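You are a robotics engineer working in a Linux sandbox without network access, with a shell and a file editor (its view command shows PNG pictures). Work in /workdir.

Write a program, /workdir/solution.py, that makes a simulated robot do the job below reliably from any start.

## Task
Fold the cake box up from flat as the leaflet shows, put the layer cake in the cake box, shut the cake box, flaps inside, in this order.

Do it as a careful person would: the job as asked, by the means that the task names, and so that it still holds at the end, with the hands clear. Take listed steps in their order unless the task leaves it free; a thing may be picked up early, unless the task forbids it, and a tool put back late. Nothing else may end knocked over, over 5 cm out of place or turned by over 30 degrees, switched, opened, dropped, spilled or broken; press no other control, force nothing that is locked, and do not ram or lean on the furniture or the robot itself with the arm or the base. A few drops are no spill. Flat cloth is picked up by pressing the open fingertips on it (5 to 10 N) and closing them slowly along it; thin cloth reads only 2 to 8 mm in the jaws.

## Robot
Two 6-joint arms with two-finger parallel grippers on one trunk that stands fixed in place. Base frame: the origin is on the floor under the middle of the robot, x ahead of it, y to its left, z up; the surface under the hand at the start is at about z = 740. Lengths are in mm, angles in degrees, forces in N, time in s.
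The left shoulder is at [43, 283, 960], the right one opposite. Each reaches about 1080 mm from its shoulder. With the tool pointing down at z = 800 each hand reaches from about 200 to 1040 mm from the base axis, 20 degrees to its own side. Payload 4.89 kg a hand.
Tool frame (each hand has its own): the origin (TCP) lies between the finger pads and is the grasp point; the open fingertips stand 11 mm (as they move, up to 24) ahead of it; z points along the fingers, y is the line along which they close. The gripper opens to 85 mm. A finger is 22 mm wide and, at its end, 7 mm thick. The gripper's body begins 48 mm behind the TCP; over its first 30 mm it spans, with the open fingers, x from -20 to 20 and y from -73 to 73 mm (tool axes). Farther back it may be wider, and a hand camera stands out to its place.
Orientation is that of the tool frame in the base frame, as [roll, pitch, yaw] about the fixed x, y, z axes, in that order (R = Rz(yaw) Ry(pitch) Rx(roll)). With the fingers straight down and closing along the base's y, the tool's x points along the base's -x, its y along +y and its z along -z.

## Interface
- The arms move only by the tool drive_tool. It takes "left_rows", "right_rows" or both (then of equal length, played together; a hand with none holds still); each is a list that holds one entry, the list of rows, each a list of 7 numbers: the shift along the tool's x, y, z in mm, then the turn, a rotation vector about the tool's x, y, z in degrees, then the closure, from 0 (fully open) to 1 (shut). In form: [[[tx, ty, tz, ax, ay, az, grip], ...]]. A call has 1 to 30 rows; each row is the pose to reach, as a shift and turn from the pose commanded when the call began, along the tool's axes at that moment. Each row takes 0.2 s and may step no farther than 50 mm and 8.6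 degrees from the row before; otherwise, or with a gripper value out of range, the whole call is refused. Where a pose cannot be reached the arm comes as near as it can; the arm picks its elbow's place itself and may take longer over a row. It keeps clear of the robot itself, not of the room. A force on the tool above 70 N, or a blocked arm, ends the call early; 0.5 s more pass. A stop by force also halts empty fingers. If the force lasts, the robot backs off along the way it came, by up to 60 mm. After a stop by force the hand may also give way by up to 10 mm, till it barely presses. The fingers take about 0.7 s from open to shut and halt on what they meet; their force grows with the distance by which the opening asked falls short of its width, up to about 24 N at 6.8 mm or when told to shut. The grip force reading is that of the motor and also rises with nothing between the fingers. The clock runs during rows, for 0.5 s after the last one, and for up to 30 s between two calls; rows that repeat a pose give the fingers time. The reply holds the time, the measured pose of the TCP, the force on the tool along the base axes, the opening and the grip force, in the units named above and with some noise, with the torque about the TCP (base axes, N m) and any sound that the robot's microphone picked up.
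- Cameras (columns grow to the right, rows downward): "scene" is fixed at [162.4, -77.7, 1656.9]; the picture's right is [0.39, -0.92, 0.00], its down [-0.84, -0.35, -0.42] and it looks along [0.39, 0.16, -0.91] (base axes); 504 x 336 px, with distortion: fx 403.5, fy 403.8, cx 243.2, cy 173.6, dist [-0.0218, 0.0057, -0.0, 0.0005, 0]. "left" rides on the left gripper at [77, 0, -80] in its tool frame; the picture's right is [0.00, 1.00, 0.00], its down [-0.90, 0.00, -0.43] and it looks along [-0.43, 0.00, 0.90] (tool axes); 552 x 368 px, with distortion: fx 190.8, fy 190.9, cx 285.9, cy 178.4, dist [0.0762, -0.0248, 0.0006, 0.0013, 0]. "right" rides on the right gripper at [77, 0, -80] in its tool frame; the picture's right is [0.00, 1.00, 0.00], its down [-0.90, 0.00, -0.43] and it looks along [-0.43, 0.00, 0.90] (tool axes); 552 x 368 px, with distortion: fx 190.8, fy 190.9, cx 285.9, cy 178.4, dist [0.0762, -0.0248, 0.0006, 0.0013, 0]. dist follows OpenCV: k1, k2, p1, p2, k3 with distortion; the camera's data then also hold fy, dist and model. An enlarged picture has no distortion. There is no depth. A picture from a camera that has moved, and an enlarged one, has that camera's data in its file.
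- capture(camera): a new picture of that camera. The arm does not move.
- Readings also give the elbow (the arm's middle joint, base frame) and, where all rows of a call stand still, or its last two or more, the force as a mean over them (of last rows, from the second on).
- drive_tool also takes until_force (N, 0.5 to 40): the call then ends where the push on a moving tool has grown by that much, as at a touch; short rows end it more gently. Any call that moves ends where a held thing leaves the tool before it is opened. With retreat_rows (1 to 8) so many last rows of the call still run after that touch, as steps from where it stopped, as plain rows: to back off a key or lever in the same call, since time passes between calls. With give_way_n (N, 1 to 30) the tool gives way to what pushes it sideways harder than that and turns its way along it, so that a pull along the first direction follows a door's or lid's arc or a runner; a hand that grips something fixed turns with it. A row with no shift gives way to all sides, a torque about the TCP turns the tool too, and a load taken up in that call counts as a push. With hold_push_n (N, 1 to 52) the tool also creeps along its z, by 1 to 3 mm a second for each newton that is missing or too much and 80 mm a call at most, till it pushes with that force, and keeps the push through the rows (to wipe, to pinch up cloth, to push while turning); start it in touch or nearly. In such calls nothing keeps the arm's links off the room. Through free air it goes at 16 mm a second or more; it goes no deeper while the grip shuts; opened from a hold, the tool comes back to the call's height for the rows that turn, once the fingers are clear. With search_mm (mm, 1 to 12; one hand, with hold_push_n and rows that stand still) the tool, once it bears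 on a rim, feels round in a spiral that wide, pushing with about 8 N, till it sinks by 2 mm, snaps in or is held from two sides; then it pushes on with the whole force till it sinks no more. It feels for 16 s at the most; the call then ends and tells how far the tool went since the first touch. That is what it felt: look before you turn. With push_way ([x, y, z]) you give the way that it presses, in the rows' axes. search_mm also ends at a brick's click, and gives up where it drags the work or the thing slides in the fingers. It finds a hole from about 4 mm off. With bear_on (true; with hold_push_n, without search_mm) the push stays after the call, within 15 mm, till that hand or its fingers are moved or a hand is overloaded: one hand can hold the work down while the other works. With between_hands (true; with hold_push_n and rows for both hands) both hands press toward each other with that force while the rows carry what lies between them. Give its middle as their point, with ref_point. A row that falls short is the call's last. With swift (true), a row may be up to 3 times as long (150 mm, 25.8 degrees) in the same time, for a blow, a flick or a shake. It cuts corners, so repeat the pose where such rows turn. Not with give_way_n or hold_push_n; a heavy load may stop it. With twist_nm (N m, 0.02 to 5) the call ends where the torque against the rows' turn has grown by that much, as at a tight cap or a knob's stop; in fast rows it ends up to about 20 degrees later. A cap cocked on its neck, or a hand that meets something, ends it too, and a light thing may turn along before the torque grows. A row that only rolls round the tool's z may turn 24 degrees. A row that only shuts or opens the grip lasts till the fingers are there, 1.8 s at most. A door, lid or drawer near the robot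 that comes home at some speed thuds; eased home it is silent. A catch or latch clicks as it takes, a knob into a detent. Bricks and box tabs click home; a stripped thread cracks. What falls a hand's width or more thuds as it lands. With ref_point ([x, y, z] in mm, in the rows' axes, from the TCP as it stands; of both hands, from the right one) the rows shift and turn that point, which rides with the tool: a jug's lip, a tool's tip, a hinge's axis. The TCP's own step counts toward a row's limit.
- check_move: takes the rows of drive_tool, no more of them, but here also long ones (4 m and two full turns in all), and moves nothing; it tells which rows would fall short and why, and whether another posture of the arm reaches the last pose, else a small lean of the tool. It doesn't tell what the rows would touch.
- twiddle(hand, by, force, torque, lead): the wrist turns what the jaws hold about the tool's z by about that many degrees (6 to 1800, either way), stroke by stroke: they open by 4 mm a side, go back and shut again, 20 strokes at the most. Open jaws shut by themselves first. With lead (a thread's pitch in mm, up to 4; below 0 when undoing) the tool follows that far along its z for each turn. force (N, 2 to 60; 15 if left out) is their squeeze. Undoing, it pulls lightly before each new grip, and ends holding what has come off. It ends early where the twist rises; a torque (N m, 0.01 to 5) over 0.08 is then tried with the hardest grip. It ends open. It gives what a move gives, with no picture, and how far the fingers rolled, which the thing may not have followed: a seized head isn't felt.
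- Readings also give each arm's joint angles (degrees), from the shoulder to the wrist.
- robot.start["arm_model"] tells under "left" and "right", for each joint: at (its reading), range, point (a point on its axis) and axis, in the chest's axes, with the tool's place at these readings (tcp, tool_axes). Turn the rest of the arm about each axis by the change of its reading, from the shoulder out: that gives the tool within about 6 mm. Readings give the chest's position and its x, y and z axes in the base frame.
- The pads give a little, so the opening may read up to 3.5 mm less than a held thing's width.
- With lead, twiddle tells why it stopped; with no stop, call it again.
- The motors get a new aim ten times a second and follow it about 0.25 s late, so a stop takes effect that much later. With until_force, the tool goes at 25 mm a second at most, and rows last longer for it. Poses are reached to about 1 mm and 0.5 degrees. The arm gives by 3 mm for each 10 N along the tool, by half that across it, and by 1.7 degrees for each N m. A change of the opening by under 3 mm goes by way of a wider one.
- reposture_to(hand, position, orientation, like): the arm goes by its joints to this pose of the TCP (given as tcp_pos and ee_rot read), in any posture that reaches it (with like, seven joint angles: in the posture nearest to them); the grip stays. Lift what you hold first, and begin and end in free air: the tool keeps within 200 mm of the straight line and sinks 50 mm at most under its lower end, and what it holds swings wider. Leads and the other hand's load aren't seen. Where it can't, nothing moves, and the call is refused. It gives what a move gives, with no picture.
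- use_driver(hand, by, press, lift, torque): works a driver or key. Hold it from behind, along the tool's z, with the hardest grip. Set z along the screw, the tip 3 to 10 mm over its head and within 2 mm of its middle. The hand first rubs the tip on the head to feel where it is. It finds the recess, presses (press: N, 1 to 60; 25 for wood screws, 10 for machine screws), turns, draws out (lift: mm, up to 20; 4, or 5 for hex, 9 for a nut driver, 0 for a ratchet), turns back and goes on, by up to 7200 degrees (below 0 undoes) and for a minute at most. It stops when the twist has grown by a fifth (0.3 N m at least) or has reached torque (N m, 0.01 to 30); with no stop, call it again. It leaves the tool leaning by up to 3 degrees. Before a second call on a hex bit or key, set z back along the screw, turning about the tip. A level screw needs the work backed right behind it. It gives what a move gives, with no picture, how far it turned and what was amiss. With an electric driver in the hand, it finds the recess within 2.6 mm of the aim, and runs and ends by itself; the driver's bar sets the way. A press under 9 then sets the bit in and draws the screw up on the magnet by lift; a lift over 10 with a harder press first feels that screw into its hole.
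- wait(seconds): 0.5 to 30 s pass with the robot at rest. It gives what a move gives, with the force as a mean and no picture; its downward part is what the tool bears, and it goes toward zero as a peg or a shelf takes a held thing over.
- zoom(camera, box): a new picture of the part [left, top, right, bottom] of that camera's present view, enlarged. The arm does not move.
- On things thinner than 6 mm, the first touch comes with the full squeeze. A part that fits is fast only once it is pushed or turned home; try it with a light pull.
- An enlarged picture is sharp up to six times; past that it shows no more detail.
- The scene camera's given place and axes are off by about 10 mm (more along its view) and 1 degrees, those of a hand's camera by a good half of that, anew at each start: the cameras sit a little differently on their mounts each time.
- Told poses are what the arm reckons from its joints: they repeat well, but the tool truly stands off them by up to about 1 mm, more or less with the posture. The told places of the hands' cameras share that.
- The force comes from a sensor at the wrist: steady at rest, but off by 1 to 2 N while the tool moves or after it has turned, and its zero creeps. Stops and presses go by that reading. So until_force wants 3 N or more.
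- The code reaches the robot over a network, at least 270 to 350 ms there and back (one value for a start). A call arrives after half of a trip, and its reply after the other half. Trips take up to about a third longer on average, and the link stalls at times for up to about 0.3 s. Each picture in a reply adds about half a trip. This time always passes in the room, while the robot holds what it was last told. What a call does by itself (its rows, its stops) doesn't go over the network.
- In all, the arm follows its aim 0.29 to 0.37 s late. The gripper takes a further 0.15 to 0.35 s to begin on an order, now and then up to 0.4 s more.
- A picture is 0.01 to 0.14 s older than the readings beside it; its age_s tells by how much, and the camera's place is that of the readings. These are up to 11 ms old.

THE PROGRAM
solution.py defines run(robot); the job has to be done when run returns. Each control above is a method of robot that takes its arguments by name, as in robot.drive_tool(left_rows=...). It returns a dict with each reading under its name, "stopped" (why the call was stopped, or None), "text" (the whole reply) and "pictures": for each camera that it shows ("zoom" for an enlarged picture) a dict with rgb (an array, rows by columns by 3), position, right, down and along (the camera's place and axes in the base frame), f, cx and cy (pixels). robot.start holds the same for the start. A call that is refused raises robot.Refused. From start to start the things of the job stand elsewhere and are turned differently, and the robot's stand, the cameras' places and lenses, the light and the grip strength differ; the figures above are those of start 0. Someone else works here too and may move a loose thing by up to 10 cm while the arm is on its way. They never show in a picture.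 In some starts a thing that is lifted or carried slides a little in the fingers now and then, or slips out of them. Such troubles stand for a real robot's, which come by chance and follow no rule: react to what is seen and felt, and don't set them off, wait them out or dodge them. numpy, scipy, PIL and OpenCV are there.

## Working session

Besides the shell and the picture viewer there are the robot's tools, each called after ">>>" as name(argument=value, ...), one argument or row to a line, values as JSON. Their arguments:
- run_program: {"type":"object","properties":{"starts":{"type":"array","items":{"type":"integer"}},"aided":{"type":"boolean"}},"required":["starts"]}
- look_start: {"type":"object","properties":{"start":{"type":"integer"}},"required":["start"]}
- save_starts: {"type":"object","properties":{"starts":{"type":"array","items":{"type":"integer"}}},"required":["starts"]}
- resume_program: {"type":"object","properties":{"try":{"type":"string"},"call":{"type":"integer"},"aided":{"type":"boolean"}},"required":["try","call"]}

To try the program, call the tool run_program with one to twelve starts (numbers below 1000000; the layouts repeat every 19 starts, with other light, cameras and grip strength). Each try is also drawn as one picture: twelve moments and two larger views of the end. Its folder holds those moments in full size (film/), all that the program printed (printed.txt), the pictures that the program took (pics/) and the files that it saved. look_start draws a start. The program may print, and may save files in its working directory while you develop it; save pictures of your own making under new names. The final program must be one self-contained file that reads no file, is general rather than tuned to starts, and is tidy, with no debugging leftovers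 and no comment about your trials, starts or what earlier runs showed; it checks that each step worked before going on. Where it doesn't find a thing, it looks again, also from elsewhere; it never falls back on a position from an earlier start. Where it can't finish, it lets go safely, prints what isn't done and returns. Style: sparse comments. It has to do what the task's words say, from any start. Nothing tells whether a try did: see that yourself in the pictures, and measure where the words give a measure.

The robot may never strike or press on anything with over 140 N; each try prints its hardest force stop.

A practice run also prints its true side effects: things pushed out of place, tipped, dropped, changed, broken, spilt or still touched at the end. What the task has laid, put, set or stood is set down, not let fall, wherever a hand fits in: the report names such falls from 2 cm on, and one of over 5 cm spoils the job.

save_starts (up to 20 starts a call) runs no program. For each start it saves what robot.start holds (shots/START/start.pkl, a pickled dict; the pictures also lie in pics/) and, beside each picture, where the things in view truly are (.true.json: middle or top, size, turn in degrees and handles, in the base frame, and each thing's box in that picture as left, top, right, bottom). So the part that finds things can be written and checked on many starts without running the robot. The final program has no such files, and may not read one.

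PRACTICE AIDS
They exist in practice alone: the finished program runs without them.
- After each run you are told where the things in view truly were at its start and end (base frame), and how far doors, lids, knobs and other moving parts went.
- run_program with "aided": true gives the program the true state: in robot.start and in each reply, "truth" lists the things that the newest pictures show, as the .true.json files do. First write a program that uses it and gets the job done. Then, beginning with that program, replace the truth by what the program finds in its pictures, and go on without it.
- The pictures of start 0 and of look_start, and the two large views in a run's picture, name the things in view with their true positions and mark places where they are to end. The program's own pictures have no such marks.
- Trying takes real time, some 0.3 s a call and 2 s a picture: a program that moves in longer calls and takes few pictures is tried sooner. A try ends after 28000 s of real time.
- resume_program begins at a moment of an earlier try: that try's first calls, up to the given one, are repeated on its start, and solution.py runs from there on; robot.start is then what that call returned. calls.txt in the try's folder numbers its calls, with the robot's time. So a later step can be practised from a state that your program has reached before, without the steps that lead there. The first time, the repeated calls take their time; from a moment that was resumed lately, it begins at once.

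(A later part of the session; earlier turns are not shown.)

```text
truly, at the start (base frame, mm): cake box middle [437.0, 212.0, 741.0], turned -157.0 degrees; layer cake middle [516.0, -201.0, 767.0], turned -50.0 degrees; cake box inside top [437.0, 211.0, 742.0], turned -157.0 degrees; box leaflet middle [712.0, 268.0, 873.0], turned -76.0 degrees; cake box lid flap middle [515.0, 27.0, 741.0], turned to 0.0 degrees (shut 90.0, open 0.0); cake box lid middle [490.0, 85.0, 741.0], turned to 0.0 degrees (shut 90.0, open 0.0); cake board middle [516.0, -201.0, 746.0], turned -54.0 degrees; cake box left lid wing middle [586.0, 123.0, 741.0], turned to 0.0 degrees (shut 90.0, open 0.0); cake box right lid wing middle [397.0, 43.0, 741.0], turned to 0.0 degrees (shut 90.0, open 0.0); cake box back wall middle [464.0, 147.0, 741.0], turned to 0.0 degrees (shut 90.0, open 0.0); cake box left front ear middle [511.0, 324.0, 741.0], turned to -0.0 degrees (shut 90.0, open 0.0); cake box left side middle [540.0, 256.0, 741.0], turned to -0.0 degrees (shut 90.0, open 0.0); cake box inner wall middle [392.0, 320.0, 741.0], turned to -0.0 degrees (shut 90.0, open 0.0); cake box right side middle [334.0, 169.0, 741.0], turned to -0.0 degrees (shut 90.0, open 0.0); cake box wall top middle [400.0, 299.0, 741.0], turned to -0.0 degrees (shut 90.0, open 0.0); cake box front wall middle [410.0, 278.0, 741.0], turned to -0.0 degrees (shut 90.0, open 0.0)
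truly, at the end (base frame, mm): cake box inside top [462.0, 75.0, 742.0], turned 93.0 degrees; cake box lid middle [461.0, 75.0, 782.0], turned to 89.4 degrees (shut 90.0, open 0.0); cake box right lid wing middle [458.0, 163.0, 767.0], turned to 87.3 degrees (shut 90.0, open 0.0); cake box left lid wing middle [468.0, -13.0, 767.0], turned to 87.3 degrees (shut 90.0, open 0.0); cake box right side middle [458.0, 167.0, 762.0], turned to 89.0 degrees (shut 90.0, open 0.0); cake box left side middle [468.0, -16.0, 762.0], turned to 89.0 degrees (shut 90.0, open 0.0); cake box wall top middle [511.0, 78.0, 783.0], turned to 87.8 degrees (shut 90.0, open 0.0); cake box back wall middle [414.0, 73.0, 762.0], turned to 91.2 degrees (shut 90.0, open 0.0); cake box inner wall middle [508.0, 78.0, 762.0], turned to 91.2 degrees (shut 90.0, open 0.0); cake box front wall middle [513.0, 78.0, 762.0], turned to 89.3 degrees (shut 90.0, open 0.0); cake board middle [516.0, -201.0, 746.0], turned -54.0 degrees; box leaflet middle [712.0, 268.0, 873.0], turned -76.0 degrees
truly, parts that move: cake box lid flap turns from 90 (shut) to 0 (open) degrees: 0 at the start, 0 to 153.5 on the way, 91.1 at the end; cake box lid turns from 90 (shut) to 0 (open) degrees: 0 at the start, 0 to 97.4 on the way, 89.4 at the end; cake box left lid wing turns from 90 (shut) to 0 (open) degrees: 0 at the start, 0 to 95.1 on the way, 87.3 at the end; cake box right lid wing turns from 90 (shut) to 0 (open) degrees: 0 at the start, 0 to 102.3 on the way, 87.3 at the end; cake box back wall turns from 90 (shut) to 0 (open) degrees: 0 at the start, -0.9 to 92.1 on the way, 91.2 at the end; cake box left front ear turns from 90 (shut) to 0 (open) degrees: -0 at the start, -42 to 148.8 on the way, 89.5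 at the end; cake box left side turns from 90 (shut) to 0 (open) degrees: -0 at the start, -0 to 154.6 on the way, 89 at the end; cake box inner wall turns from 90 (shut) to 0 (open) degrees: -0 at the start, -0 to 146.1 on the way, 91.2 at the end
The box is folded up and shut, with the cake in it.

start 2309: the program ran to its end; ended at 536 s after 277 calls; force stops 0; side effects: none; picture: runs/073_start2309/film.png
truly, at the start (base frame, mm): cake box middle [529.0, 203.0, 741.0], turned -8.0 degrees; layer cake middle [505.0, -196.0, 767.0], turned -21.0 degrees; cake box inside top [529.0, 204.0, 742.0], turned -8.0 degrees; cake box lid flap middle [556.0, 402.0, 741.0], turned to 0.0 degrees (shut 90.0, open 0.0); cake box lid middle [548.0, 340.0, 741.0], turned to 0.0 degrees (shut 90.0, open 0.0); cake box back wall middle [539.0, 273.0, 741.0], turned to 0.0 degrees (shut 90.0, open 0.0); cake box left lid wing middle [447.0, 356.0, 741.0], turned to 0.0 degrees (shut 90.0, open 0.0); cake box right lid wing middle [650.0, 328.0, 741.0], turned to 0.0 degrees (shut 90.0, open 0.0); cake board middle [505.0, -196.0, 746.0], turned -25.0 degrees; cake box left side middle [418.0, 218.0, 741.0], turned to -0.0 degrees (shut 90.0, open 0.0); cake box right side middle [640.0, 188.0, 741.0], turned to -0.0 degrees (shut 90.0, open 0.0); cake box inner wall middle [513.0, 87.0, 741.0], turned to -0.0 degrees (shut 90.0, open 0.0); cake box right front ear middle [630.0, 115.0, 741.0], turned to -0.0 degrees (shut 90.0, open 0.0); cake box front wall middle [520.0, 133.0, 741.0], turned to -0.0 degrees (shut 90.0, open 0.0); box leaflet middle [793.0, 139.0, 873.0], turned -94.0 degrees; cake box wall top middle [516.0, 110.0, 741.0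], turned to -0.0 degrees (shut 90.0, open 0.0)
truly, at the end (base frame, mm): cake box inside top [496.0, 78.0, 742.0], turned 87.0 degrees; cake box lid middle [495.0, 79.0, 782.0], turned to 89.5 degrees (shut 90.0, open 0.0); cake box right lid wing middle [502.0, 166.0, 767.0], turned to 87.3 degrees (shut 90.0, open 0.0); cake box left lid wing middle [493.0, -10.0, 767.0], turned to 87.3 degrees (shut 90.0, open 0.0); cake box right side middle [502.0, 170.0, 762.0], turned to 88.9 degrees (shut 90.0, open 0.0); cake box left side middle [493.0, -13.0, 762.0], turned to 88.9 degrees (shut 90.0, open 0.0); cake box wall top middle [545.0, 76.0, 783.0], turned to 85.0 degrees (shut 90.0, open 0.0); cake box back wall middle [449.0, 81.0, 762.0], turned to 91.2 degrees (shut 90.0, open 0.0); cake box inner wall middle [542.0, 76.0, 763.0], turned to 94.0 degrees (shut 90.0, open 0.0); cake box front wall middle [547.0, 76.0, 762.0], turned to 89.3 degrees (shut 90.0, open 0.0); cake board middle [505.0, -196.0, 746.0], turned -25.0 degrees; box leaflet middle [793.0, 139.0, 873.0], turned -94.0 degrees
truly, parts that move: cake box lid flap turns from 90 (shut) to 0 (open) degrees: 0 at the start, -4.2 to 155.9 on the way, 91 at the end; cake box lid turns from 90 (shut) to 0 (open) degrees: 0 at the start, 0 to 96.2 on the way, 89.5 at the end; cake box back wall turns from 90 (shut) to 0 (open) degrees: 0 at the start, -0.5 to 92.1 on the way, 91.2 at the end; cake box left lid wing turns from 90 (shut) to 0 (open) degrees: 0 at the start, 0 to 100.2 on the way, 87.3 at the end; cake box right lid wing turns from 90 (shut) to 0 (open) degrees: 0 at the start, -0.1 to 98.4 on the way, 87.3 at the end; cake box left side turns from 90 (shut) to 0 (open) degrees: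 -0 at the start, -0 to 155.3 on the way, 88.9 at the end; cake box right side turns from 90 (shut) to 0 (open) degrees: -0 at the start, -0 to 156.1 on the way, 88.9 at the end; cake box inner wall turns from 90 (shut) to 0 (open) degrees: -0 at the start, -0 to 148.2 on the way, 94 at the end
The box is folded up and shut, with the cake in it.

start 2312: the program ran to its end; ended at 60 s after 38 calls; force stops 0; side effects: none; picture: runs/073_start2312/film.png
truly, at the start (base frame, mm): cake box middle [779.0, 71.0, 741.0], turned -141.0 degrees; layer cake middle [625.0, -81.0, 767.0], turned -49.0 degrees; cake box inside top [780.0, 70.0, 742.0], turned -141.0 degrees; cake board middle [625.0, -81.0, 746.0], turned -53.0 degrees; cake box inner wall middle [706.0, 162.0, 741.0], turned to -0.0 degrees (shut 90.0, open 0.0); cake box left front ear middle [819.0, 199.0, 741.0], turned to -0.0 degrees (shut 90.0, open 0.0); cake box right side middle [692.0, 1.0, 741.0], turned to -0.0 degrees (shut 90.0, open 0.0); cake box wall top middle [720.0, 144.0, 741.0], turned to -0.0 degrees (shut 90.0, open 0.0); cake box right lid wing middle [788.0, -102.0, 741.0], turned to 0.0 degrees (shut 90.0, open 0.0); cake box right front ear middle [646.0, 59.0, 741.0], turned to -0.0 degrees (shut 90.0, open 0.0); cake box front wall middle [735.0, 126.0, 741.0], turned to -0.0 degrees (shut 90.0, open 0.0); cake box left side middle [866.0, 142.0, 741.0], turned to -0.0 degrees (shut 90.0, open 0.0)
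truly, at the end (base frame, mm): cake box middle [779.0, 71.0, 741.0], turned -141.0 degrees; layer cake middle [625.0, -81.0, 767.0], turned -49.0 degrees; cake box inside top [780.0, 70.0, 742.0], turned -141.0 degrees; cake box back wall middle [824.0, 16.0, 741.0], turned to 0.0 degrees (shut 90.0, open 0.0); cake box left front ear middle [819.0, 199.0, 741.0], turned to -0.0 degrees (shut 90.0, open 0.0); cake box lid middle [866.0, -36.0, 741.0], turned to 0.0 degrees (shut 90.0, open 0.0); cake box right side middle [692.0, 1.0, 741.0], turned to -0.0 degrees (shut 90.0, open 0.0); cake box right lid wing middle [788.0, -102.0, 741.0], turned to 0.0 degrees (shut 90.0, open 0.0); cake box front wall middle [735.0, 126.0, 741.0], turned to -0.0 degrees (shut 90.0, open 0.0); cake box inner wall middle [706.0, 162.0, 741.0], turned to -0.0 degrees (shut 90.0, open 0.0); cake box wall top middle [720.0, 144.0, 741.0], turned to -0.0 degrees (shut 90.0, open 0.0); cake box right front ear middle [646.0, 59.0, 741.0], turned to -0.0 degrees (shut 90.0, open 0.0); cake box left side middle [866.0, 142.0, 741.0], turned to -0.0 degrees (shut 90.0, open 0.0); cake box lid flap middle [906.0, -85.0, 741.0], turned to 0.0 degrees (shut 90.0, open 0.0); cake box left lid wing middle [947.0, 27.0, 741.0], turned to 0.0 degrees (shut 90.0, open 0.0); cake board middle [625.0, -81.0, 746.0], turned -53.0 degrees
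truly, parts that move: cake box inner wall turns from 90 (shut) to 0 (open) degrees: -0 at the start, -0 to -0 on the way, -0 at the end; cake box left front ear turns from 90 (shut) to 0 (open) degrees: -0 at the start, -0 to -0 on the way, -0 at the end; cake box right side turns from 90 (shut) to 0 (open) degrees: -0 at the start, -0 to -0 on the way, -0 at the end; cake box wall top turns from 90 (shut) to 0 (open) degrees: -0 at the start, -0 to -0 on the way, -0 at the end; cake box right lid wing turns from 90 (shut) to 0 (open) degrees: 0 at the start, 0 to 0 on the way, 0 at the end; cake box right front ear turns from 90 (shut) to 0 (open) degrees: -0 at the start, -0 to -0 on the way, -0 at the end; cake box front wall turns from 90 (shut) to 0 (open) degrees: -0 at the start, -0 to -0 on the way, -0 at the end; cake box left side turns from 90 (shut) to 0 (open) degrees: -0 at the start, -0 to -0 on the way, -0 at the end
Not done: finding the things and what comes after it (the flat blank cannot be made out).

start 2313: the program ran to its end; ended at 529 s after 279 calls; force stops 0; side effects: none; picture: runs/073_start2313/film.png
truly, at the start (base frame, mm): cake box middle [496.0, 174.0, 741.0], turned 7.0 degrees; layer cake middle [481.0, -179.0, 767.0], turned -3.0 degrees; cake box inside top [496.0, 175.0, 742.0], turned 7.0 degrees; cake box right lid wing middle [581.0, 326.0, 741.0], turned to 0.0 degrees (shut 90.0, open 0.0); cake box lid flap middle [472.0, 373.0, 741.0], turned to 0.0 degrees (shut 90.0, open 0.0); cake board middle [481.0, -179.0, 746.0], turned -7.0 degrees; box leaflet middle [765.0, 216.0, 873.0], turned -98.0 degrees; cake box lid middle [479.0, 311.0, 741.0], turned to 0.0 degrees (shut 90.0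, open 0.0); cake box back wall middle [488.0, 244.0, 741.0], turned to 0.0 degrees (shut 90.0, open 0.0); cake box right side middle [607.0, 188.0, 741.0], turned to -0.0 degrees (shut 90.0, open 0.0); cake box inner wall middle [510.0, 58.0, 741.0], turned to -0.0 degrees (shut 90.0, open 0.0); cake box left lid wing middle [377.0, 301.0, 741.0], turned to 0.0 degrees (shut 90.0, open 0.0); cake box wall top middle [508.0, 81.0, 741.0], turned to -0.0 degrees (shut 90.0, open 0.0); cake box right front ear middle [616.0, 114.0, 741.0], turned to -0.0 degrees (shut 90.0, open 0.0); cake box front wall middle [505.0, 104.0, 741.0], turned to -0.0 degrees (shut 90.0, open 0.0); cake box left side middle [385.0, 160.0, 741.0], turned to -0.0 degrees (shut 90.0, open 0.0)
truly, at the end (base frame, mm): cake box inside top [455.0, 79.0, 742.0], turned 92.0 degrees; cake box lid middle [453.0, 79.0, 782.0], turned to 90.4 degrees (shut 90.0, open 0.0); cake box left lid wing middle [459.0, -9.0, 767.0], turned to 87.3 degrees (shut 90.0, open 0.0); cake box right lid wing middle [453.0, 167.0, 767.0], turned to 87.3 degrees (shut 90.0, open 0.0); cake box left side middle [459.0, -12.0, 762.0], turned to 89.1 degrees (shut 90.0, open 0.0); cake box right side middle [454.0, 171.0, 762.0], turned to 89.1 degrees (shut 90.0, open 0.0); cake box wall top middle [504.0, 81.0, 783.0], turned to 90.5 degrees (shut 90.0, open 0.0); cake box back wall middle [407.0, 78.0, 762.0], turned to 90.4 degrees (shut 90.0, open 0.0); cake box inner wall middle [501.0, 81.0, 762.0], turned to 88.5 degrees (shut 90.0, open 0.0); cake box front wall middle [506.0, 81.0, 762.0], turned to 89.3 degrees (shut 90.0, open 0.0); cake board middle [481.0, -179.0, 746.0], turned -7.0 degrees; box leaflet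 middle [765.0, 216.0, 873.0], turned -98.0 degrees
truly, parts that move: cake box right lid wing turns from 90 (shut) to 0 (open) degrees: 0 at the start, 0 to 98.6 on the way, 87.3 at the end; cake box lid flap turns from 90 (shut) to 0 (open) degrees: 0 at the start, -5.3 to 158 on the way, 89.9 at the end; cake box lid turns from 90 (shut) to 0 (open) degrees: 0 at the start, 0 to 98.5 on the way, 90.4 at the end; cake box back wall turns from 90 (shut) to 0 (open) degrees: 0 at the start, -0.5 to 92.1 on the way, 90.4 at the end; cake box right side turns from 90 (shut) to 0 (open) degrees: -0 at the start, -0 to 155.9 on the way, 89.1 at the end; cake box inner wall turns from 90 (shut) to 0 (open) degrees: -0 at the start, -0 to 149 on the way, 88.5 at the end; cake box left lid wing turns from 90 (shut) to 0 (open) degrees: 0 at the start, 0 to 98.3 on the way, 87.3 at the end; cake box wall top turns from 90 (shut) to 0 (open) degrees: -0 at the start, -0.1 to 92.7 on the way, 90.5 at the end
The box is folded up and shut, with the cake in it.

start 2315: the program ran to its end; ended at 531 s after 278 calls; force stops 0; side effects: none; picture: runs/073_start2315/film.png
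truly, at the start (base frame, mm): cake box middle [429.0, 234.0, 741.0], turned -116.0 degrees; layer cake middle [579.0, -224.0, 767.0], turned 87.0 degrees; cake box inside top [430.0, 234.0, 742.0], turned -116.0 degrees; cake box left side middle [478.0, 335.0, 741.0], turned to -0.0 degrees (shut 90.0, open 0.0); cake box left front ear middle [411.0, 367.0, 741.0], turned to -0.0 degrees (shut 90.0, open 0.0); cake box left lid wing middle [600.0, 266.0, 741.0], turned to 0.0 degrees (shut 90.0, open 0.0); cake board middle [579.0, -224.0, 746.0], turned 83.0 degrees; cake box back wall middle [493.0, 204.0, 741.0], turned to 0.0 degrees (shut 90.0, open 0.0); cake box front wall middle [366.0, 265.0, 741.0], turned to -0.0 degrees (shut 90.0, open 0.0); cake box lid middle [553.0, 175.0, 741.0], turned to 0.0 degrees (shut 90.0, open 0.0); cake box wall top middle [344.0, 275.0, 741.0], turned to -0.0 degrees (shut 90.0, open 0.0); cake box right lid wing middle [511.0, 81.0, 741.0], turned to 0.0 degrees (shut 90.0, open 0.0); cake box inner wall middle [324.0, 285.0, 741.0], turned to -0.0 degrees (shut 90.0, open 0.0); box leaflet middle [759.0, 113.0, 873.0], turned -90.0 degrees; cake box lid flap middle [610.0, 147.0, 741.0], turned to 0.0 degrees (shut 90.0, open 0.0); cake box right side middle [381.0, 133.0, 741.0], turned to -0.0 degrees (shut 90.0, open 0.0)
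truly, at the end (base frame, mm): cake box inside top [490.0, 89.0, 742.0], turned 114.0 degrees; cake box lid middle [488.0, 89.0, 782.0], turned to 89.4 degrees (shut 90.0, open 0.0); cake box left lid wing middle [526.0, 9.0, 767.0], turned to 87.3 degrees (shut 90.0, open 0.0); cake box right lid wing middle [456.0, 170.0, 767.0], turned to 87.3 degrees (shut 90.0, open 0.0); cake box left side middle [527.0, 6.0, 762.0], turned to 89.0 degrees (shut 90.0, open 0.0); cake box right side middle [454.0, 173.0, 762.0], turned to 89.0 degrees (shut 90.0, open 0.0); cake box wall top middle [534.0, 109.0, 783.0], turned to 87.6 degrees (shut 90.0, open 0.0); cake box back wall middle [446.0, 70.0, 762.0], turned to 91.2 degrees (shut 90.0, open 0.0); cake box inner wall middle [532.0, 107.0, 762.0], turned to 91.4 degrees (shut 90.0, open 0.0); cake box front wall middle [537.0, 109.0, 762.0], turned to 89.3 degrees (shut 90.0, open 0.0); box leaflet middle [759.0, 113.0, 873.0], turned -90.0 degrees; cake board middle [579.0, -224.0, 746.0], turned 83.0 degrees
truly, parts that move: cake box left side turns from 90 (shut) to 0 (open) degrees: -0 at the start, -0 to 155.9 on the way, 89 at the end; cake box left front ear turns from 90 (shut) to 0 (open) degrees: -0 at the start, -45.8 to 145.7 on the way, 89.5 at the end; cake box left lid wing turns from 90 (shut) to 0 (open) degrees: 0 at the start, 0 to 97.6 on the way, 87.3 at the end; cake box back wall turns from 90 (shut) to 0 (open) degrees: 0 at the start, -1.1 to 92.1 on the way, 91.2 at the end; cake box front wall turns from 90 (shut) to 0 (open) degrees: -0 at the start, -0.1 to 90.6 on the way, 89.3 at the end; cake box lid turns from 90 (shut) to 0 (open) degrees: 0 at the start, 0 to 96.5 on the way,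 89.4 at the end; cake box wall top turns from 90 (shut) to 0 (open) degrees: -0 at the start, -0 to 89.7 on the way, 87.6 at the end; cake box right lid wing turns from 90 (shut) to 0 (open) degrees: 0 at the start, 0 to 99.8 on the way, 87.3 at the end
The box is folded up and shut, with the cake in it.

start 2316: the program ran to its end; ended at 537 s after 278 calls; force stops 0; side effects: none; picture: runs/073_start2316/film.png
truly, at the start (base frame, mm): cake box middle [468.0, 143.0, 741.0], turned 78.0 degrees; layer cake middle [568.0, -209.0, 767.0], turned 155.0 degrees; cake box inside top [467.0, 143.0, 742.0], turned 78.0 degrees; box leaflet middle [726.0, 147.0, 873.0], turned -88.0 degrees; cake board middle [568.0, -209.0, 746.0], turned 151.0 degrees; cake box right front ear middle [564.0, 236.0, 741.0], turned to -0.0 degrees (shut 90.0, open 0.0); cake box right side middle [492.0, 252.0, 741.0], turned to -0.0 degrees (shut 90.0, open 0.0); cake box inner wall middle [582.0, 118.0, 741.0], turned to -0.0 degrees (shut 90.0, open 0.0); cake box wall top middle [560.0, 123.0, 741.0], turned to -0.0 degrees (shut 90.0, open 0.0); cake box front wall middle [537.0, 128.0, 741.0], turned to -0.0 degrees (shut 90.0, open 0.0); cake box right lid wing middle [353.0, 273.0, 741.0], turned to 0.0 degrees (shut 90.0, open 0.0); cake box back wall middle [399.0, 158.0, 741.0], turned to 0.0 degrees (shut 90.0, open 0.0); cake box left front ear middle [516.0, 18.0, 741.0], turned to -0.0 degrees (shut 90.0, open 0.0); cake box lid middle [333.0, 172.0, 741.0], turned to 0.0 degrees (shut 90.0, open 0.0)
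truly, at the end (base frame, mm): cake box inside top [449.0, 84.0, 742.0], turned 111.0 degrees; cake box lid middle [448.0, 84.0, 783.0], turned to 89.2 degrees (shut 90.0, open 0.0); cake box right lid wing middle [419.0, 167.0, 767.0], turned to 87.3 degrees (shut 90.0, open 0.0); cake box left lid wing middle [481.0, 2.0, 767.0], turned to 87.3 degrees (shut 90.0, open 0.0); cake box right side middle [418.0, 170.0, 762.0], turned to 89.1 degrees (shut 90.0, open 0.0); cake box left side middle [482.0, -1.0, 762.0], turned to 89.1 degrees (shut 90.0, open 0.0); cake box wall top middle [495.0, 101.0, 783.0], turned to 89.4 degrees (shut 90.0, open 0.0); cake box back wall middle [404.0, 67.0, 762.0], turned to 91.2 degrees (shut 90.0, open 0.0); cake box inner wall middle [492.0, 100.0, 762.0], turned to 89.6 degrees (shut 90.0, open 0.0); cake box front wall middle [497.0, 102.0, 762.0], turned to 89.3 degrees (shut 90.0, open 0.0); cake board middle [568.0, -209.0, 746.0], turned 151.0 degrees; box leaflet middle [726.0, 147.0, 873.0], turned -88.0 degrees
truly, parts that move: cake box right front ear turns from 90 (shut) to 0 (open) degrees: -0 at the start, -46.3 to 146.4 on the way, 89.5 at the end; cake box right side turns from 90 (shut) to 0 (open) degrees: -0 at the start, -0 to 155.7 on the way, 89.1 at the end; cake box inner wall turns from 90 (shut) to 0 (open) degrees: -0 at the start, -0 to 148.7 on the way, 89.6 at the end; cake box wall top turns from 90 (shut) to 0 (open) degrees: -0 at the start, -0.1 to 91.5 on the way, 89.4 at the end; cake box front wall turns from 90 (shut) to 0 (open) degrees: -0 at the start, -0.1 to 90.6 on the way, 89.3 at the end; cake box right lid wing turns from 90 (shut) to 0 (open) degrees: 0 at the start, 0 to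 96.1 on the way, 87.3 at the end; cake box back wall turns from 90 (shut) to 0 (open) degrees: 0 at the start, -0.8 to 92.1 on the way, 91.2 at the end; cake box left front ear turns from 90 (shut) to 0 (open) degrees: -0 at the start, -46.8 to 140.6 on the way, 89.5 at the end
The box is folded up and shut, with the cake in it.

start 2317: the program ran to its end; ended at 513 s after 275 calls; force stops 0; side effects: none; picture: runs/073_start2317/film.png
truly, at the start (base frame, mm): cake box middle [515.0, 159.0, 741.0], turned 94.0 degrees; layer cake middle [536.0, -103.0, 767.0], turned 105.0 degrees; cake box inside top [514.0, 159.0, 742.0], turned 94.0 degrees; cake board middle [536.0, -103.0, 746.0], turned 101.0 degrees; cake box right front ear middle [580.0, 276.0, 741.0], turned to -0.0 degrees (shut 90.0, open 0.0); box leaflet middle [830.0, 229.0, 873.0], turned -84.0 degrees; cake box right side middle [506.0, 271.0, 741.0], turned to -0.0 degrees (shut 90.0, open 0.0); cake box inner wall middle [632.0, 168.0, 741.0], turned to -0.0 degrees (shut 90.0, open 0.0); cake box wall top middle [609.0, 166.0, 741.0], turned to -0.0 degrees (shut 90.0, open 0.0); cake box front wall middle [586.0, 164.0, 741.0], turned to -0.0 degrees (shut 90.0, open 0.0); cake box left side middle [524.0, 47.0, 741.0], turned to -0.0 degrees (shut 90.0, open 0.0); cake box left front ear middle [598.0, 53.0, 741.0], turned to -0.0 degrees (shut 90.0, open 0.0); cake box left lid wing middle [383.0, 46.0, 741.0], turned to 0.0 degrees (shut 90.0, open 0.0); cake box back wall middle [445.0, 153.0, 741.0], turned to 0.0 degrees (shut 90.0, open 0.0); cake box right lid wing middle [367.0, 250.0, 741.0], turned to 0.0 degrees (shut 90.0, open 0.0)
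truly, at the end (base frame, mm): cake box inside top [537.0, 184.0, 742.0], turned 88.0 degrees; cake box lid middle [536.0, 184.0, 782.0], turned to 89.8 degrees (shut 90.0, open 0.0); cake box right lid wing middle [541.0, 272.0, 767.0], turned to 87.3 degrees (shut 90.0, open 0.0); cake box left lid wing middle [535.0, 96.0, 767.0], turned to 87.3 degrees (shut 90.0, open 0.0); cake box right side middle [542.0, 275.0, 762.0], turned to 89.0 degrees (shut 90.0, open 0.0); cake box left side middle [535.0, 92.0, 762.0], turned to 89.0 degrees (shut 90.0, open 0.0); cake box wall top middle [586.0, 182.0, 783.0], turned to 87.4 degrees (shut 90.0, open 0.0); cake box back wall middle [489.0, 186.0, 762.0], turned to 91.2 degrees (shut 90.0, open 0.0); cake box inner wall middle [583.0, 182.0, 763.0], turned to 91.6 degrees (shut 90.0, open 0.0); cake box front wall middle [588.0, 182.0, 762.0], turned to 89.3 degrees (shut 90.0, open 0.0); cake board middle [536.0, -103.0, 746.0], turned 101.0 degrees; box leaflet middle [830.0, 229.0, 873.0], turned -84.0 degrees
truly, parts that move: cake box right front ear turns from 90 (shut) to 0 (open) degrees: -0 at the start, -45.4 to 141.6 on the way, 89.5 at the end; cake box right side turns from 90 (shut) to 0 (open) degrees: -0 at the start, -0 to 155.7 on the way, 89 at the end; cake box inner wall turns from 90 (shut) to 0 (open) degrees: -0 at the start, -0 to 148.1 on the way, 91.6 at the end; cake box wall top turns from 90 (shut) to 0 (open) degrees: -0 at the start, -0.1 to 89.5 on the way, 87.4 at the end; cake box front wall turns from 90 (shut) to 0 (open) degrees: -0 at the start, -0.2 to 90.7 on the way, 89.3 at the end; cake box left side turns from 90 (shut) to 0 (open) degrees: -0 at the start, -0 to 155.6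 on the way, 89 at the end; cake box left front ear turns from 90 (shut) to 0 (open) degrees: -0 at the start, -45.6 to 146 on the way, 89.5 at the end; cake box left lid wing turns from 90 (shut) to 0 (open) degrees: 0 at the start, 0 to 98 on the way, 87.3 at the end
The box is folded up and shut, with the cake in it.

start 2308: the program ran to its end; ended at 594 s after 315 calls; force stops 0; side effects: none; picture: runs/073_start2308/film.png
truly, at the start (base frame, mm): cake box middle [369.0, 84.0, 741.0], turned -12.0 degrees; layer cake middle [383.0, -264.0, 767.0], turned -54.0 degrees; cake box inside top [369.0, 85.0, 742.0], turned -12.0 degrees; box leaflet middle [659.0, 187.0, 873.0], turned -92.0 degrees; cake box right lid wing middle [499.0, 199.0, 741.0], turned to 0.0 degrees (shut 90.0, open 0.0); cake box lid flap middle [411.0, 280.0, 741.0], turned to 0.0 degrees (shut 90.0, open 0.0); cake box lid middle [398.0, 218.0, 741.0], turned to 0.0 degrees (shut 90.0, open 0.0); cake box right side middle [478.0, 60.0, 741.0], turned to -0.0 degrees (shut 90.0, open 0.0); cake box back wall middle [384.0, 153.0, 741.0], turned to 0.0 degrees (shut 90.0, open 0.0); cake box right front ear middle [462.0, -13.0, 741.0], turned to -0.0 degrees (shut 90.0, open 0.0); cake box left lid wing middle [298.0, 243.0, 741.0], turned to 0.0 degrees (shut 90.0, open 0.0); cake board middle [383.0, -264.0, 746.0], turned -58.0 degrees; cake box front wall middle [354.0, 14.0, 741.0], turned to -0.0 degrees (shut 90.0, open 0.0); cake box wall top middle [349.0, -8.0, 741.0], turned to -0.0 degrees (shut 90.0, open 0.0); cake box left side middle [259.0, 107.0, 741.0], turned to -0.0 degrees (shut 90.0, open 0.0); cake box inner wall middle [344.0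, -31.0, 741.0], turned to -0.0 degrees (shut 90.0, open 0.0)
truly, at the end (base frame, mm): cake box inside top [476.0, 29.0, 742.0], turned 100.0 degrees; cake box lid middle [474.0, 29.0, 783.0], turned to 89.2 degrees (shut 90.0, open 0.0); cake box right lid wing middle [461.0, 116.0, 767.0], turned to 87.3 degrees (shut 90.0, open 0.0); cake box left lid wing middle [493.0, -57.0, 767.0], turned to 87.3 degrees (shut 90.0, open 0.0); cake box right side middle [460.0, 119.0, 762.0], turned to 89.0 degrees (shut 90.0, open 0.0); cake box left side middle [493.0, -61.0, 762.0], turned to 89.0 degrees (shut 90.0, open 0.0); cake box wall top middle [524.0, 38.0, 783.0], turned to 87.5 degrees (shut 90.0, open 0.0); cake box back wall middle [428.0, 21.0, 762.0], turned to 91.2 degrees (shut 90.0, open 0.0); cake box inner wall middle [521.0, 37.0, 762.0], turned to 91.5 degrees (shut 90.0, open 0.0); cake box front wall middle [526.0, 38.0, 762.0], turned to 89.3 degrees (shut 90.0, open 0.0); box leaflet middle [660.0, 187.0, 873.0], turned -92.0 degrees; cake board middle [383.0, -264.0, 746.0], turned -58.0 degrees
truly, parts that move: cake box right lid wing turns from 90 (shut) to 0 (open) degrees: 0 at the start, 0 to 99 on the way, 87.3 at the end; cake box lid flap turns from 90 (shut) to 0 (open) degrees: 0 at the start, 0 to 153.9 on the way, 91.2 at the end; cake box lid turns from 90 (shut) to 0 (open) degrees: 0 at the start, 0 to 95.6 on the way, 89.2 at the end; cake box right side turns from 90 (shut) to 0 (open) degrees: -0 at the start, -0.1 to 156.6 on the way, 89 at the end; cake box back wall turns from 90 (shut) to 0 (open) degrees: 0 at the start, -0.8 to 92.1 on the way, 91.2 at the end; cake box right front ear turns from 90 (shut) to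 0 (open) degrees: -0 at the start, -49.6 to 137.6 on the way, 89.5 at the end; cake box left lid wing turns from 90 (shut) to 0 (open) degrees: 0 at the start, 0 to 96.9 on the way, 87.3 at the end; cake box front wall turns from 90 (shut) to 0 (open) degrees: -0 at the start, -0.1 to 90.6 on the way, 89.3 at the end
The box is folded up and shut, with the cake in it.

start 2314: the program ran to its end; ended at 527 s after 274 calls; force stops 0; side effects: none; picture: runs/073_start2314/film.png
truly, at the start (base frame, mm): cake box middle [801.0, 126.0, 741.0], turned -23.0 degrees; layer cake middle [673.0, -142.0, 767.0], turned -156.0 degrees; cake box inside top [802.0, 127.0, 742.0], turned -23.0 degrees; cake board middle [673.0, -142.0, 746.0], turned -160.0 degrees; cake box left side middle [698.0, 169.0, 741.0], turned to -0.0 degrees (shut 90.0, open 0.0); cake box left front ear middle [670.0, 100.0, 741.0], turned to -0.0 degrees (shut 90.0, open 0.0); cake box left lid wing middle [760.0, 295.0, 741.0], turned to 0.0 degrees (shut 90.0, open 0.0); cake box inner wall middle [756.0, 17.0, 741.0], turned to -0.0 degrees (shut 90.0, open 0.0); cake box wall top middle [765.0, 39.0, 741.0], turned to -0.0 degrees (shut 90.0, open 0.0)
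truly, at the end (base frame, mm): cake box inside top [720.0, 124.0, 742.0], turned 108.0 degrees; cake box lid middle [719.0, 123.0, 782.0], turned to 89.9 degrees (shut 90.0, open 0.0); cake box right lid wing middle [693.0, 208.0, 767.0], turned to 87.3 degrees (shut 90.0, open 0.0); cake box left lid wing middle [749.0, 40.0, 767.0], turned to 87.3 degrees (shut 90.0, open 0.0); cake box right side middle [693.0, 211.0, 762.0], turned to 88.9 degrees (shut 90.0, open 0.0); cake box left side middle [750.0, 37.0, 762.0], turned to 88.9 degrees (shut 90.0, open 0.0); cake box wall top middle [766.0, 139.0, 783.0], turned to 85.3 degrees (shut 90.0, open 0.0); cake box back wall middle [675.0, 109.0, 762.0], turned to 91.2 degrees (shut 90.0, open 0.0); cake box inner wall middle [764.0, 138.0, 763.0], turned to 93.7 degrees (shut 90.0, open 0.0); cake box front wall middle [769.0, 140.0, 762.0], turned to 89.3 degrees (shut 90.0, open 0.0); cake board middle [673.0, -142.0, 746.0], turned -160.0 degrees
truly, parts that move: cake box left side turns from 90 (shut) to 0 (open) degrees: -0 at the start, -0 to 155.2 on the way, 88.9 at the end; cake box left front ear turns from 90 (shut) to 0 (open) degrees: -0 at the start, -43.4 to 142.4 on the way, 89.5 at the end; cake box left lid wing turns from 90 (shut) to 0 (open) degrees: 0 at the start, -0.1 to 101.4 on the way, 87.3 at the end; cake box inner wall turns from 90 (shut) to 0 (open) degrees: -0 at the start, -0 to 147.2 on the way, 93.7 at the end; cake box wall top turns from 90 (shut) to 0 (open) degrees: -0 at the start, -0.1 to 87.5 on the way, 85.3 at the end; cake box lid flap turns from 90 (shut) to 0 (open) degrees: 0 at the start, 0 to 153.9 on the way, 90.6 at the end; cake box lid turns from 90 (shut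) to 0 (open) degrees: 0 at the start, 0 to 98.2 on the way, 89.9 at the end; cake box back wall turns from 90 (shut) to 0 (open) degrees: 0 at the start, -1.5 to 92.1 on the way, 91.2 at the end
The box is folded up and shut, with the cake in it.
```

```bash
cd /workdir; ls; ls runs | tail -20; ls runs/073_start2312 runs/073_start2312/pics; cat runs/073_start2312/printed.txt; wc -l src/*.py solution.py
```

```text
__pycache__
dev
geom.py
pics
runs
shots
show_truth.py
solution.py
src
start0
071_start2287
071_start2288
071_start2289
071_start2291
071_start2292
071_start2293
071_start2295
072_start2283
073_start2302
073_start2303
073_start2305
073_start2307
073_start2308
073_start2309
073_start2312
073_start2313
073_start2314
073_start2315
073_start2316
073_start2317
runs/073_start2312:
calls.txt
film
film.png
pics
printed.txt
solution.py

runs/073_start2312/pics:
000_left.json
000_left.png
000_right.json
000_right.png
000_scene.json
000_scene.png
002_left.json
002_left.png
003_right.json
003_right.png
006_left.json
006_left.png
007_right.json
007_right.png
009_left.json
009_left.png
010_right.json
010_right.png
013_left.json
013_left.png
014_right.json
014_right.png
017_left.json
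017_left.png
018_right.json
018_right.png
020_left.json
020_left.png
021_right.json
021_right.png
024_left.json
024_left.png
025_right.json
025_right.png
028_left.json
028_left.png
029_right.json
029_right.png
031_left.json
031_left.png
032_right.json
032_right.png
035_left.json
035_left.png
036_right.json
036_right.png
039_left.json
039_left.png
040_right.json
040_right.png
042_left.json
042_left.png
043_right.json
043_right.png
Not done: finding the things and what comes after it (the flat blank cannot be made out).
    96 src/a_math.py
    71 src/b_card.py
   240 src/c_view.py
   165 src/d_arms.py
    83 src/e_poses.py
   143 src/f_room.py
   549 src/g_job.py
  1347 solution.py
  2694 total
```

```bash
cd /workdir; cat src/c_view.py
```

```text
# ---- Seeing ----

class View:
    """A picture and its camera. seat: how the camera truly sits on its mount (shift, turn)."""

    def __init__(self, picture, camera, seat):
        self.pic, self.camera, self.seat = picture, camera, seat
        self.rgb = picture['rgb'].astype(np.float32)
        r, g, b = cv2.split(cv2.GaussianBlur(self.rgb, (0, 0), .7))
        self.red = (r + b - 2 * g) / (r + g + b + 20)
        self.warm = (r - b) / (r + g + b + 20)
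        self.told = np.column_stack([picture[k] for k in ('right', 'down', 'along')])
        bright = np.maximum(r, g)
        dark = np.uint8((self.warm < .13) & (bright < 110) | (bright < 30))
        self.hidden = np.float32(cv2.dilate(cv2.morphologyEx(dark, cv2.MORPH_OPEN, np.ones((3, 3))), np.ones((5, 5))))
        wood = (self.warm > .15) & (self.red < .18) & (self.hidden == 0)
        self.wood_warm, self.wood_red = (np.median(self.warm[wood]), np.median(self.red[wood])) if wood.any() else (.22, .02)
        self.level = self.wood_red + .14
        self.card = np.float32(np.where(self.red > self.level, 1, -1) * (1 - self.hidden))

    def eye(self):
        return self.pic['position'] + self.told @ self.seat[:3]

    def project(self, P):
        pic, seat = self.pic, self.seat
        d = ((P - pic['position']) @ self.told - seat[:3]) @ turn(seat[3:], 1)
        xy = d[..., :2] / np.maximum(d[..., 2:], 1)
        k1, k2, p1, p2, k3 = pic.get('dist', np.zeros(5))
        x, y = xy[..., 0], xy[..., 1]
        r2 = np.minimum(x * x + y * y, 3.3)
        gain = 1 + r2 * (k1 + r2 * (k2 + r2 * k3))
        u = x * gain + 2 * p1 * x * y + p2 * (r2 + 2 * x * x)
        v = y * gain + 2 * p2 * x * y + p1 * (r2 + 2 * y * y)
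        uv = np.stack([pic['cx'] + pic['f'] * u, pic['cy'] + pic.get('fy', pic['f']) * v], -1)
        return np.where(d[..., 2:] > 1, np.clip(uv, -2000, 2000), -2000)

    @staticmethod
    def sample(image, uv):
        uv = np.asarray(uv, np.float32)
        values = cv2.remap(image, uv[..., 0], uv[..., 1], cv2.INTER_LINEAR, borderMode=cv2.BORDER_REPLICATE)
        values[~((uv >= 0) & (uv <= np.array(image.shape[1::-1]) - 1)).all(-1)] = np.nan
        return values

    def cover(self, polygons, scale=2):
        """A mask of what these polygons cover in the picture."""
        mask = np.zeros(np.array(self.red.shape) * scale, np.uint8)
        for P in polygons:
            ring = np.linspace(P, np.roll(P, -1, 0), 4, endpoint=False).transpose(1, 0, 2).reshape(-1, 3)
            cv2.fillPoly(mask, [np.int32(np.round(((self.project(ring) + .5) * scale - .5) * 8))], 1, shift=3)
        return cv2.resize(mask.astype(np.float32), self.red.shape[::-1], interpolation=cv2.INTER_AREA)


class Grid:
    """A square of the table, seen from above."""

    def __init__(self, middle, half, cell):
        self.origin, self.cell = np.asarray(middle[:2], float) - half, cell
        steps = np.arange(int(2 * half / cell) + 1) * cell
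        self.xy = self.origin + np.stack(np.meshgrid(steps, steps), -1)

    def show(self, view, image, z=TABLE):
        return view.sample(image, view.project(np.dstack([self.xy, np.full(self.xy.shape[:2], z)])))

    def cells(self, P):
        return (np.asarray(P)[..., :2] - self.origin) / self.cell

    def fill(self, polygons):
        mask = np.zeros(self.xy.shape[:2], np.uint8)
        for P in polygons:
            cv2.fillPoly(mask, [np.int32(np.round(self.cells(P) * 8))], 1, shift=3)
        return mask

    def read(self, image, P):
        col, row = np.moveaxis(np.clip(np.round(self.cells(P)), 0, len(image) - 1).astype(int), -1, 0)
        return image[row, col]


def search(view, image, shape, middle, half, yaws, size):
    """The place near middle where shape(pose) best matches what is positive in image. Returns (score, place)."""
    cell = size / 65
    grid, patch = Grid(middle, half + size, cell), Grid(middle, size, cell)
    seen, eye, best = np.nan_to_num(grid.show(view, np.float32(image))), view.eye(), (-1, np.array([*middle[:2], 0]))
    for yaw in yaws:
        polygons = [eye + (P - eye) * (eye[2] - TABLE) / (eye[2] - P[:, 2:]) for P in shape(on_table(*middle[:2], yaw))]
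        inside = patch.fill(polygons)
        around = cv2.dilate(inside, np.ones((9, 9))) - inside
        if not around.any():
            continue
        template = np.float32(inside / inside.sum() - around / around.sum()) / 2
        _, score, _, at = cv2.minMaxLoc(cv2.matchTemplate(seen, template, cv2.TM_CCORR))
        if score > best[0]:
            best = score, np.array([*(grid.xy[at[1], at[0]] + size), yaw])
    return best


def search_card(view, angles, middle, half, yaws=range(0, 360, 8)):
    return search(view, view.card, lambda B: card_shape(B, angles), middle, half, yaws, 260)


def rough_angles(views, place, angles, free):
    """Tries the free creases through their range, one by one, and keeps what explains the red in the pictures best."""
    B, angles = on_table(*place), dict(angles)
    for name in list(free) * min(len(free), 2):
        def merit(change):
            shape = card_shape(B, {**angles, **change})
            return sum((view.cover(shape, 1) * view.card).sum() for view in views) - 2 * abs(change[name] - now)
        now = angles.get(name, 0)
        changes = [{name: a} for a in (now, *range(-48 if name[0] == 'ear' else 0, 135 if name == 'lid' else 90, 11))]
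        if name == 'back':
            changes += [{**change, 'lid': angles.get('lid', 0) + now - change[name]} for change in changes]
        angles.update(max(changes, key=merit))
    return angles


def match_edges(view, poses, reach):
    """Where the picture shows the edge of the card near each point of the model's silhouette."""
    names = np.concatenate([[i] * len(EDGES[name][0]) for i, name in enumerate(PANELS)])
    flat = np.vstack([EDGES[name][0] for name in PANELS])
    P = np.vstack([apply(poses[name], EDGES[name][0]) for name in PANELS])
    Q = np.vstack([apply(poses[name], EDGES[name][0] + EDGES[name][1]) for name in PANELS])
    uv = view.project(P)
    along = view.project(Q) - uv
    length = np.linalg.norm(along, axis=1) + 1e-9
    normal = along[:, ::-1] * [1, -1] / length[:, None]
    scale = view.pic['f'] / ((P - view.eye()) @ view.told[:, 2])
    line = lambda image, steps: view.sample(image, uv[:, None] + normal[:, None] * np.array(steps)[:, None])
    cover = view.cover([apply(poses[name], CORNERS[name]) for name in PANELS])
    normal *= np.where(np.diff(line(cover, [-2, 2]))[:, 0] > 0, -1, 1)[:, None]
    covered = line(cover, [-3, -1.5, 1.5, 3, 4.5])
    rim = (covered[:, :2].min(1) > .8) & (covered[:, 2:].max(1) < .2) & (length > .35 * scale)
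    steps = np.arange(-reach - 3, reach + 3.1, .5)
    red = line(view.red, steps)
    rim &= line(view.hidden, [-3, 0, 3]).max(1) == 0
    inner, outer = (red[:, :-12] + red[:, 2:-10]) / 2, (red[:, 12:] + red[:, 10:-2]) / 2
    drop = np.where((inner > view.level) & (outer < view.level), inner - outer + red[:, 4:-8] - red[:, 8:-4], 0)
    drop = np.nan_to_num(drop) * (1 - .4 * np.abs(steps[6:-6]) / reach)
    best, rows = drop.argmax(1), np.arange(len(P))
    a, b = inner[rows, best], outer[rows, best]
    window = red[rows[:, None], best[:, None] + np.arange(2, 11)]
    share = np.clip((window - b[:, None]) / np.maximum(a - b, .01)[:, None], -.2, 1.2)
    offset = steps[best + 2] - .25 + .5 * share.sum(1)
    found = (drop[rows, best] > .15) & np.isfinite(offset)
    return dict(panel=names[rim], flat=flat[rim], normal=normal[rim], scale=scale[rim], found=found[rim],
                at=(uv + normal * np.nan_to_num(offset)[:, None])[rim])


class Fit:
    """Fits the card's silhouette to pictures: its place, the free creases and, if asked, the cameras' seats."""

    def __init__(self, views, place, angles, free=(), calibrate=False, leeway=100, reaches=(12, 7, 4, 3, 2.5)):
        self.views, self.free, self.angles = views, list(free), angles
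        self.cameras = sorted({view.camera for view in views}) if calibrate else []
        start = np.array([*place, 0, *[angles.get(name, 0) for name in free], *[0] * 6 * len(self.cameras)], float)
        spread = np.array([leeway, leeway, leeway / 2, .3, *[3.5] * len(free), *[8, 8, 8, 1, 1, 1] * len(self.cameras)])
        x = start
        for reach in reaches:
            self.set(x)
            self.matches = [match_edges(view, self.poses, reach) for view in views]

            def residuals(x):
                self.set(x)
                errors = np.concatenate([e[m['found']] for e, m in zip(self.errors(), self.matches)])
                soft = np.sign(errors) * np.sqrt(np.log1p((errors / (reach / 5)) ** 2)) * (reach / 5)
                return np.concatenate([soft, (x - start) / spread])
            x = least_squares(residuals, x, x_scale='jac', max_nfev=6).x
        self.set(x)
        self.panel = np.concatenate([m['panel'] for m in self.matches])
        self.error = np.concatenate([np.where(m['found'], e / m['scale'], 99) for e, m in zip(self.errors(), self.matches)])
        self.share = (np.abs(self.error) < 2).sum() / max(len(self.error), 30)

    def set(self, x):
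        self.place, self.bias = x[:3].copy(), x[3]
        self.angles = {**self.angles, **dict(zip(self.free, x[4:]))}
        self.seats = dict(zip(self.cameras, x[4 + len(self.free):].reshape(-1, 6).copy()))
        self.poses = folded(on_table(*self.place), self.angles)
        for view in self.views:
            view.seat = self.seats.get(view.camera, view.seat)

    def errors(self):
        T = np.array(list(self.poses.values()))
        for view, m in zip(self.views, self.matches):
            P = np.einsum('nij,nj->ni', T[m['panel'], :3, :3], m['flat']) + T[m['panel'], :3, 3]
            yield ((m['at'] - view.project(P)) * m['normal']).sum(1) - self.bias


def best_fit(*fits):
    return max(fits, key=lambda fit: fit.share)


def block(T, length, width, bottom, top):
    """The top and the sides of a block."""
    ring = np.array([(1, 1), (-1, 1), (-1, -1), (1, -1)]) * [length / 2, width / 2]
    upper, lower = (apply(T, np.column_stack([ring, [z] * 4])) for z in (top, bottom))
    return [upper] + [np.array([upper[i - 1], upper[i], lower[i], lower[i - 1]]) for i in range(4)]


def search_cake(view, middle, half, bottom):
    """The cake is a deeper orange than the wood, and not as red as the card."""
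    orange = np.clip((view.warm - view.wood_warm + view.red - view.wood_red - .05) / .06, -1, 1)
    image = np.where(view.red > view.level, -1, orange) * (1 - view.hidden)
    shape = lambda T: block(T, *CAKE[:2], bottom, bottom + CAKE[2])
    score, place = search(view, image, shape, middle, half, range(0, 180, 8), 130)
    return search(view, image, shape, place, 40, place[2] + np.arange(-9, 10, 3), 130)


def search_board(view, cake):
    """The board under the cake is paler and yellower than the table."""
    light = np.log(view.rgb.sum(2) + 20)
    pale = (light - cv2.GaussianBlur(light, (0, 0), 40)) - 4 * (view.red - view.wood_red)
    image = np.where(view.warm > .6 * view.wood_warm, np.clip(pale / .15, -1, 1), -1) * (1 - view.hidden)
    image[view.cover(block(on_table(*cake), *CAKE[:2], BOARD[2], BOARD[2] + CAKE[2])) > 0] = .3
    return search(view, image, lambda T: block(T, *BOARD[:2], BOARD[2], BOARD[2])[:1], cake, 30, cake[2] + np.arange(-20, 21, 4), 160)


def fit_cake(view, place, top):
    """Fits the outline of the cake's top. Returns its place and the share of the outline that agrees."""
    flat, ways = edge_points(np.array([(1, 1), (-1, 1), (-1, -1), (1, -1)]) * [CAKE[0] / 2, CAKE[1] / 2], 3)
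    outward = ways[:, [1, 0, 2]] * [1, -1, 0]
    start = np.array(place, float)
    colour = np.log(cv2.GaussianBlur(view.rgb, (0, 0), .8) + 12)
    colour = np.dstack([colour.mean(2), 5 * view.warm, 5 * view.red])
    seen = lambda x, P: view.project(apply(on_table(*x), P + top * UP))
    x, rows = start.copy(), np.arange(len(flat))
    for reach in (12, 8, 5, 4):
        steps = np.arange(-reach - 1.5, reach + 1.6, .5)
        line = seen(x, flat[:, None] + outward[:, None] * steps[:, None])
        along = view.sample(colour, line)
        change = np.nan_to_num(np.linalg.norm(along[:, 6:] - along[:, :-6], axis=2))
        peak = (change[:, 1:-1] >= np.maximum(change[:, :-2], change[:, 2:])) & (change[:, 1:-1] > np.maximum(.45 * change.max(1), .14)[:, None])
        at = line[rows, peak.argmax(1) + 4]
        visible = view.sample(view.hidden, line)[:, :len(steps) // 2 + 4].max(1) == 0
        found = peak.any(1) & visible
        way = seen(x, flat + ways) - seen(x, flat)
        normal = way[:, ::-1] * [1, -1]
        normal /= np.abs((normal * (seen(x, flat + outward) - seen(x, flat))).sum(1))[:, None] + 1e-9
        error = lambda x: ((at - seen(x, flat)) * normal).sum(1)[found]
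        x = least_squares(lambda x: np.concatenate([error(x), (x - start) / [30, 30, 15]]), x, loss='cauchy', f_scale=reach / 4).x
    return x, (np.abs(error(x)) < 2.2).sum() / max(visible.sum(), len(flat) / 2)
```

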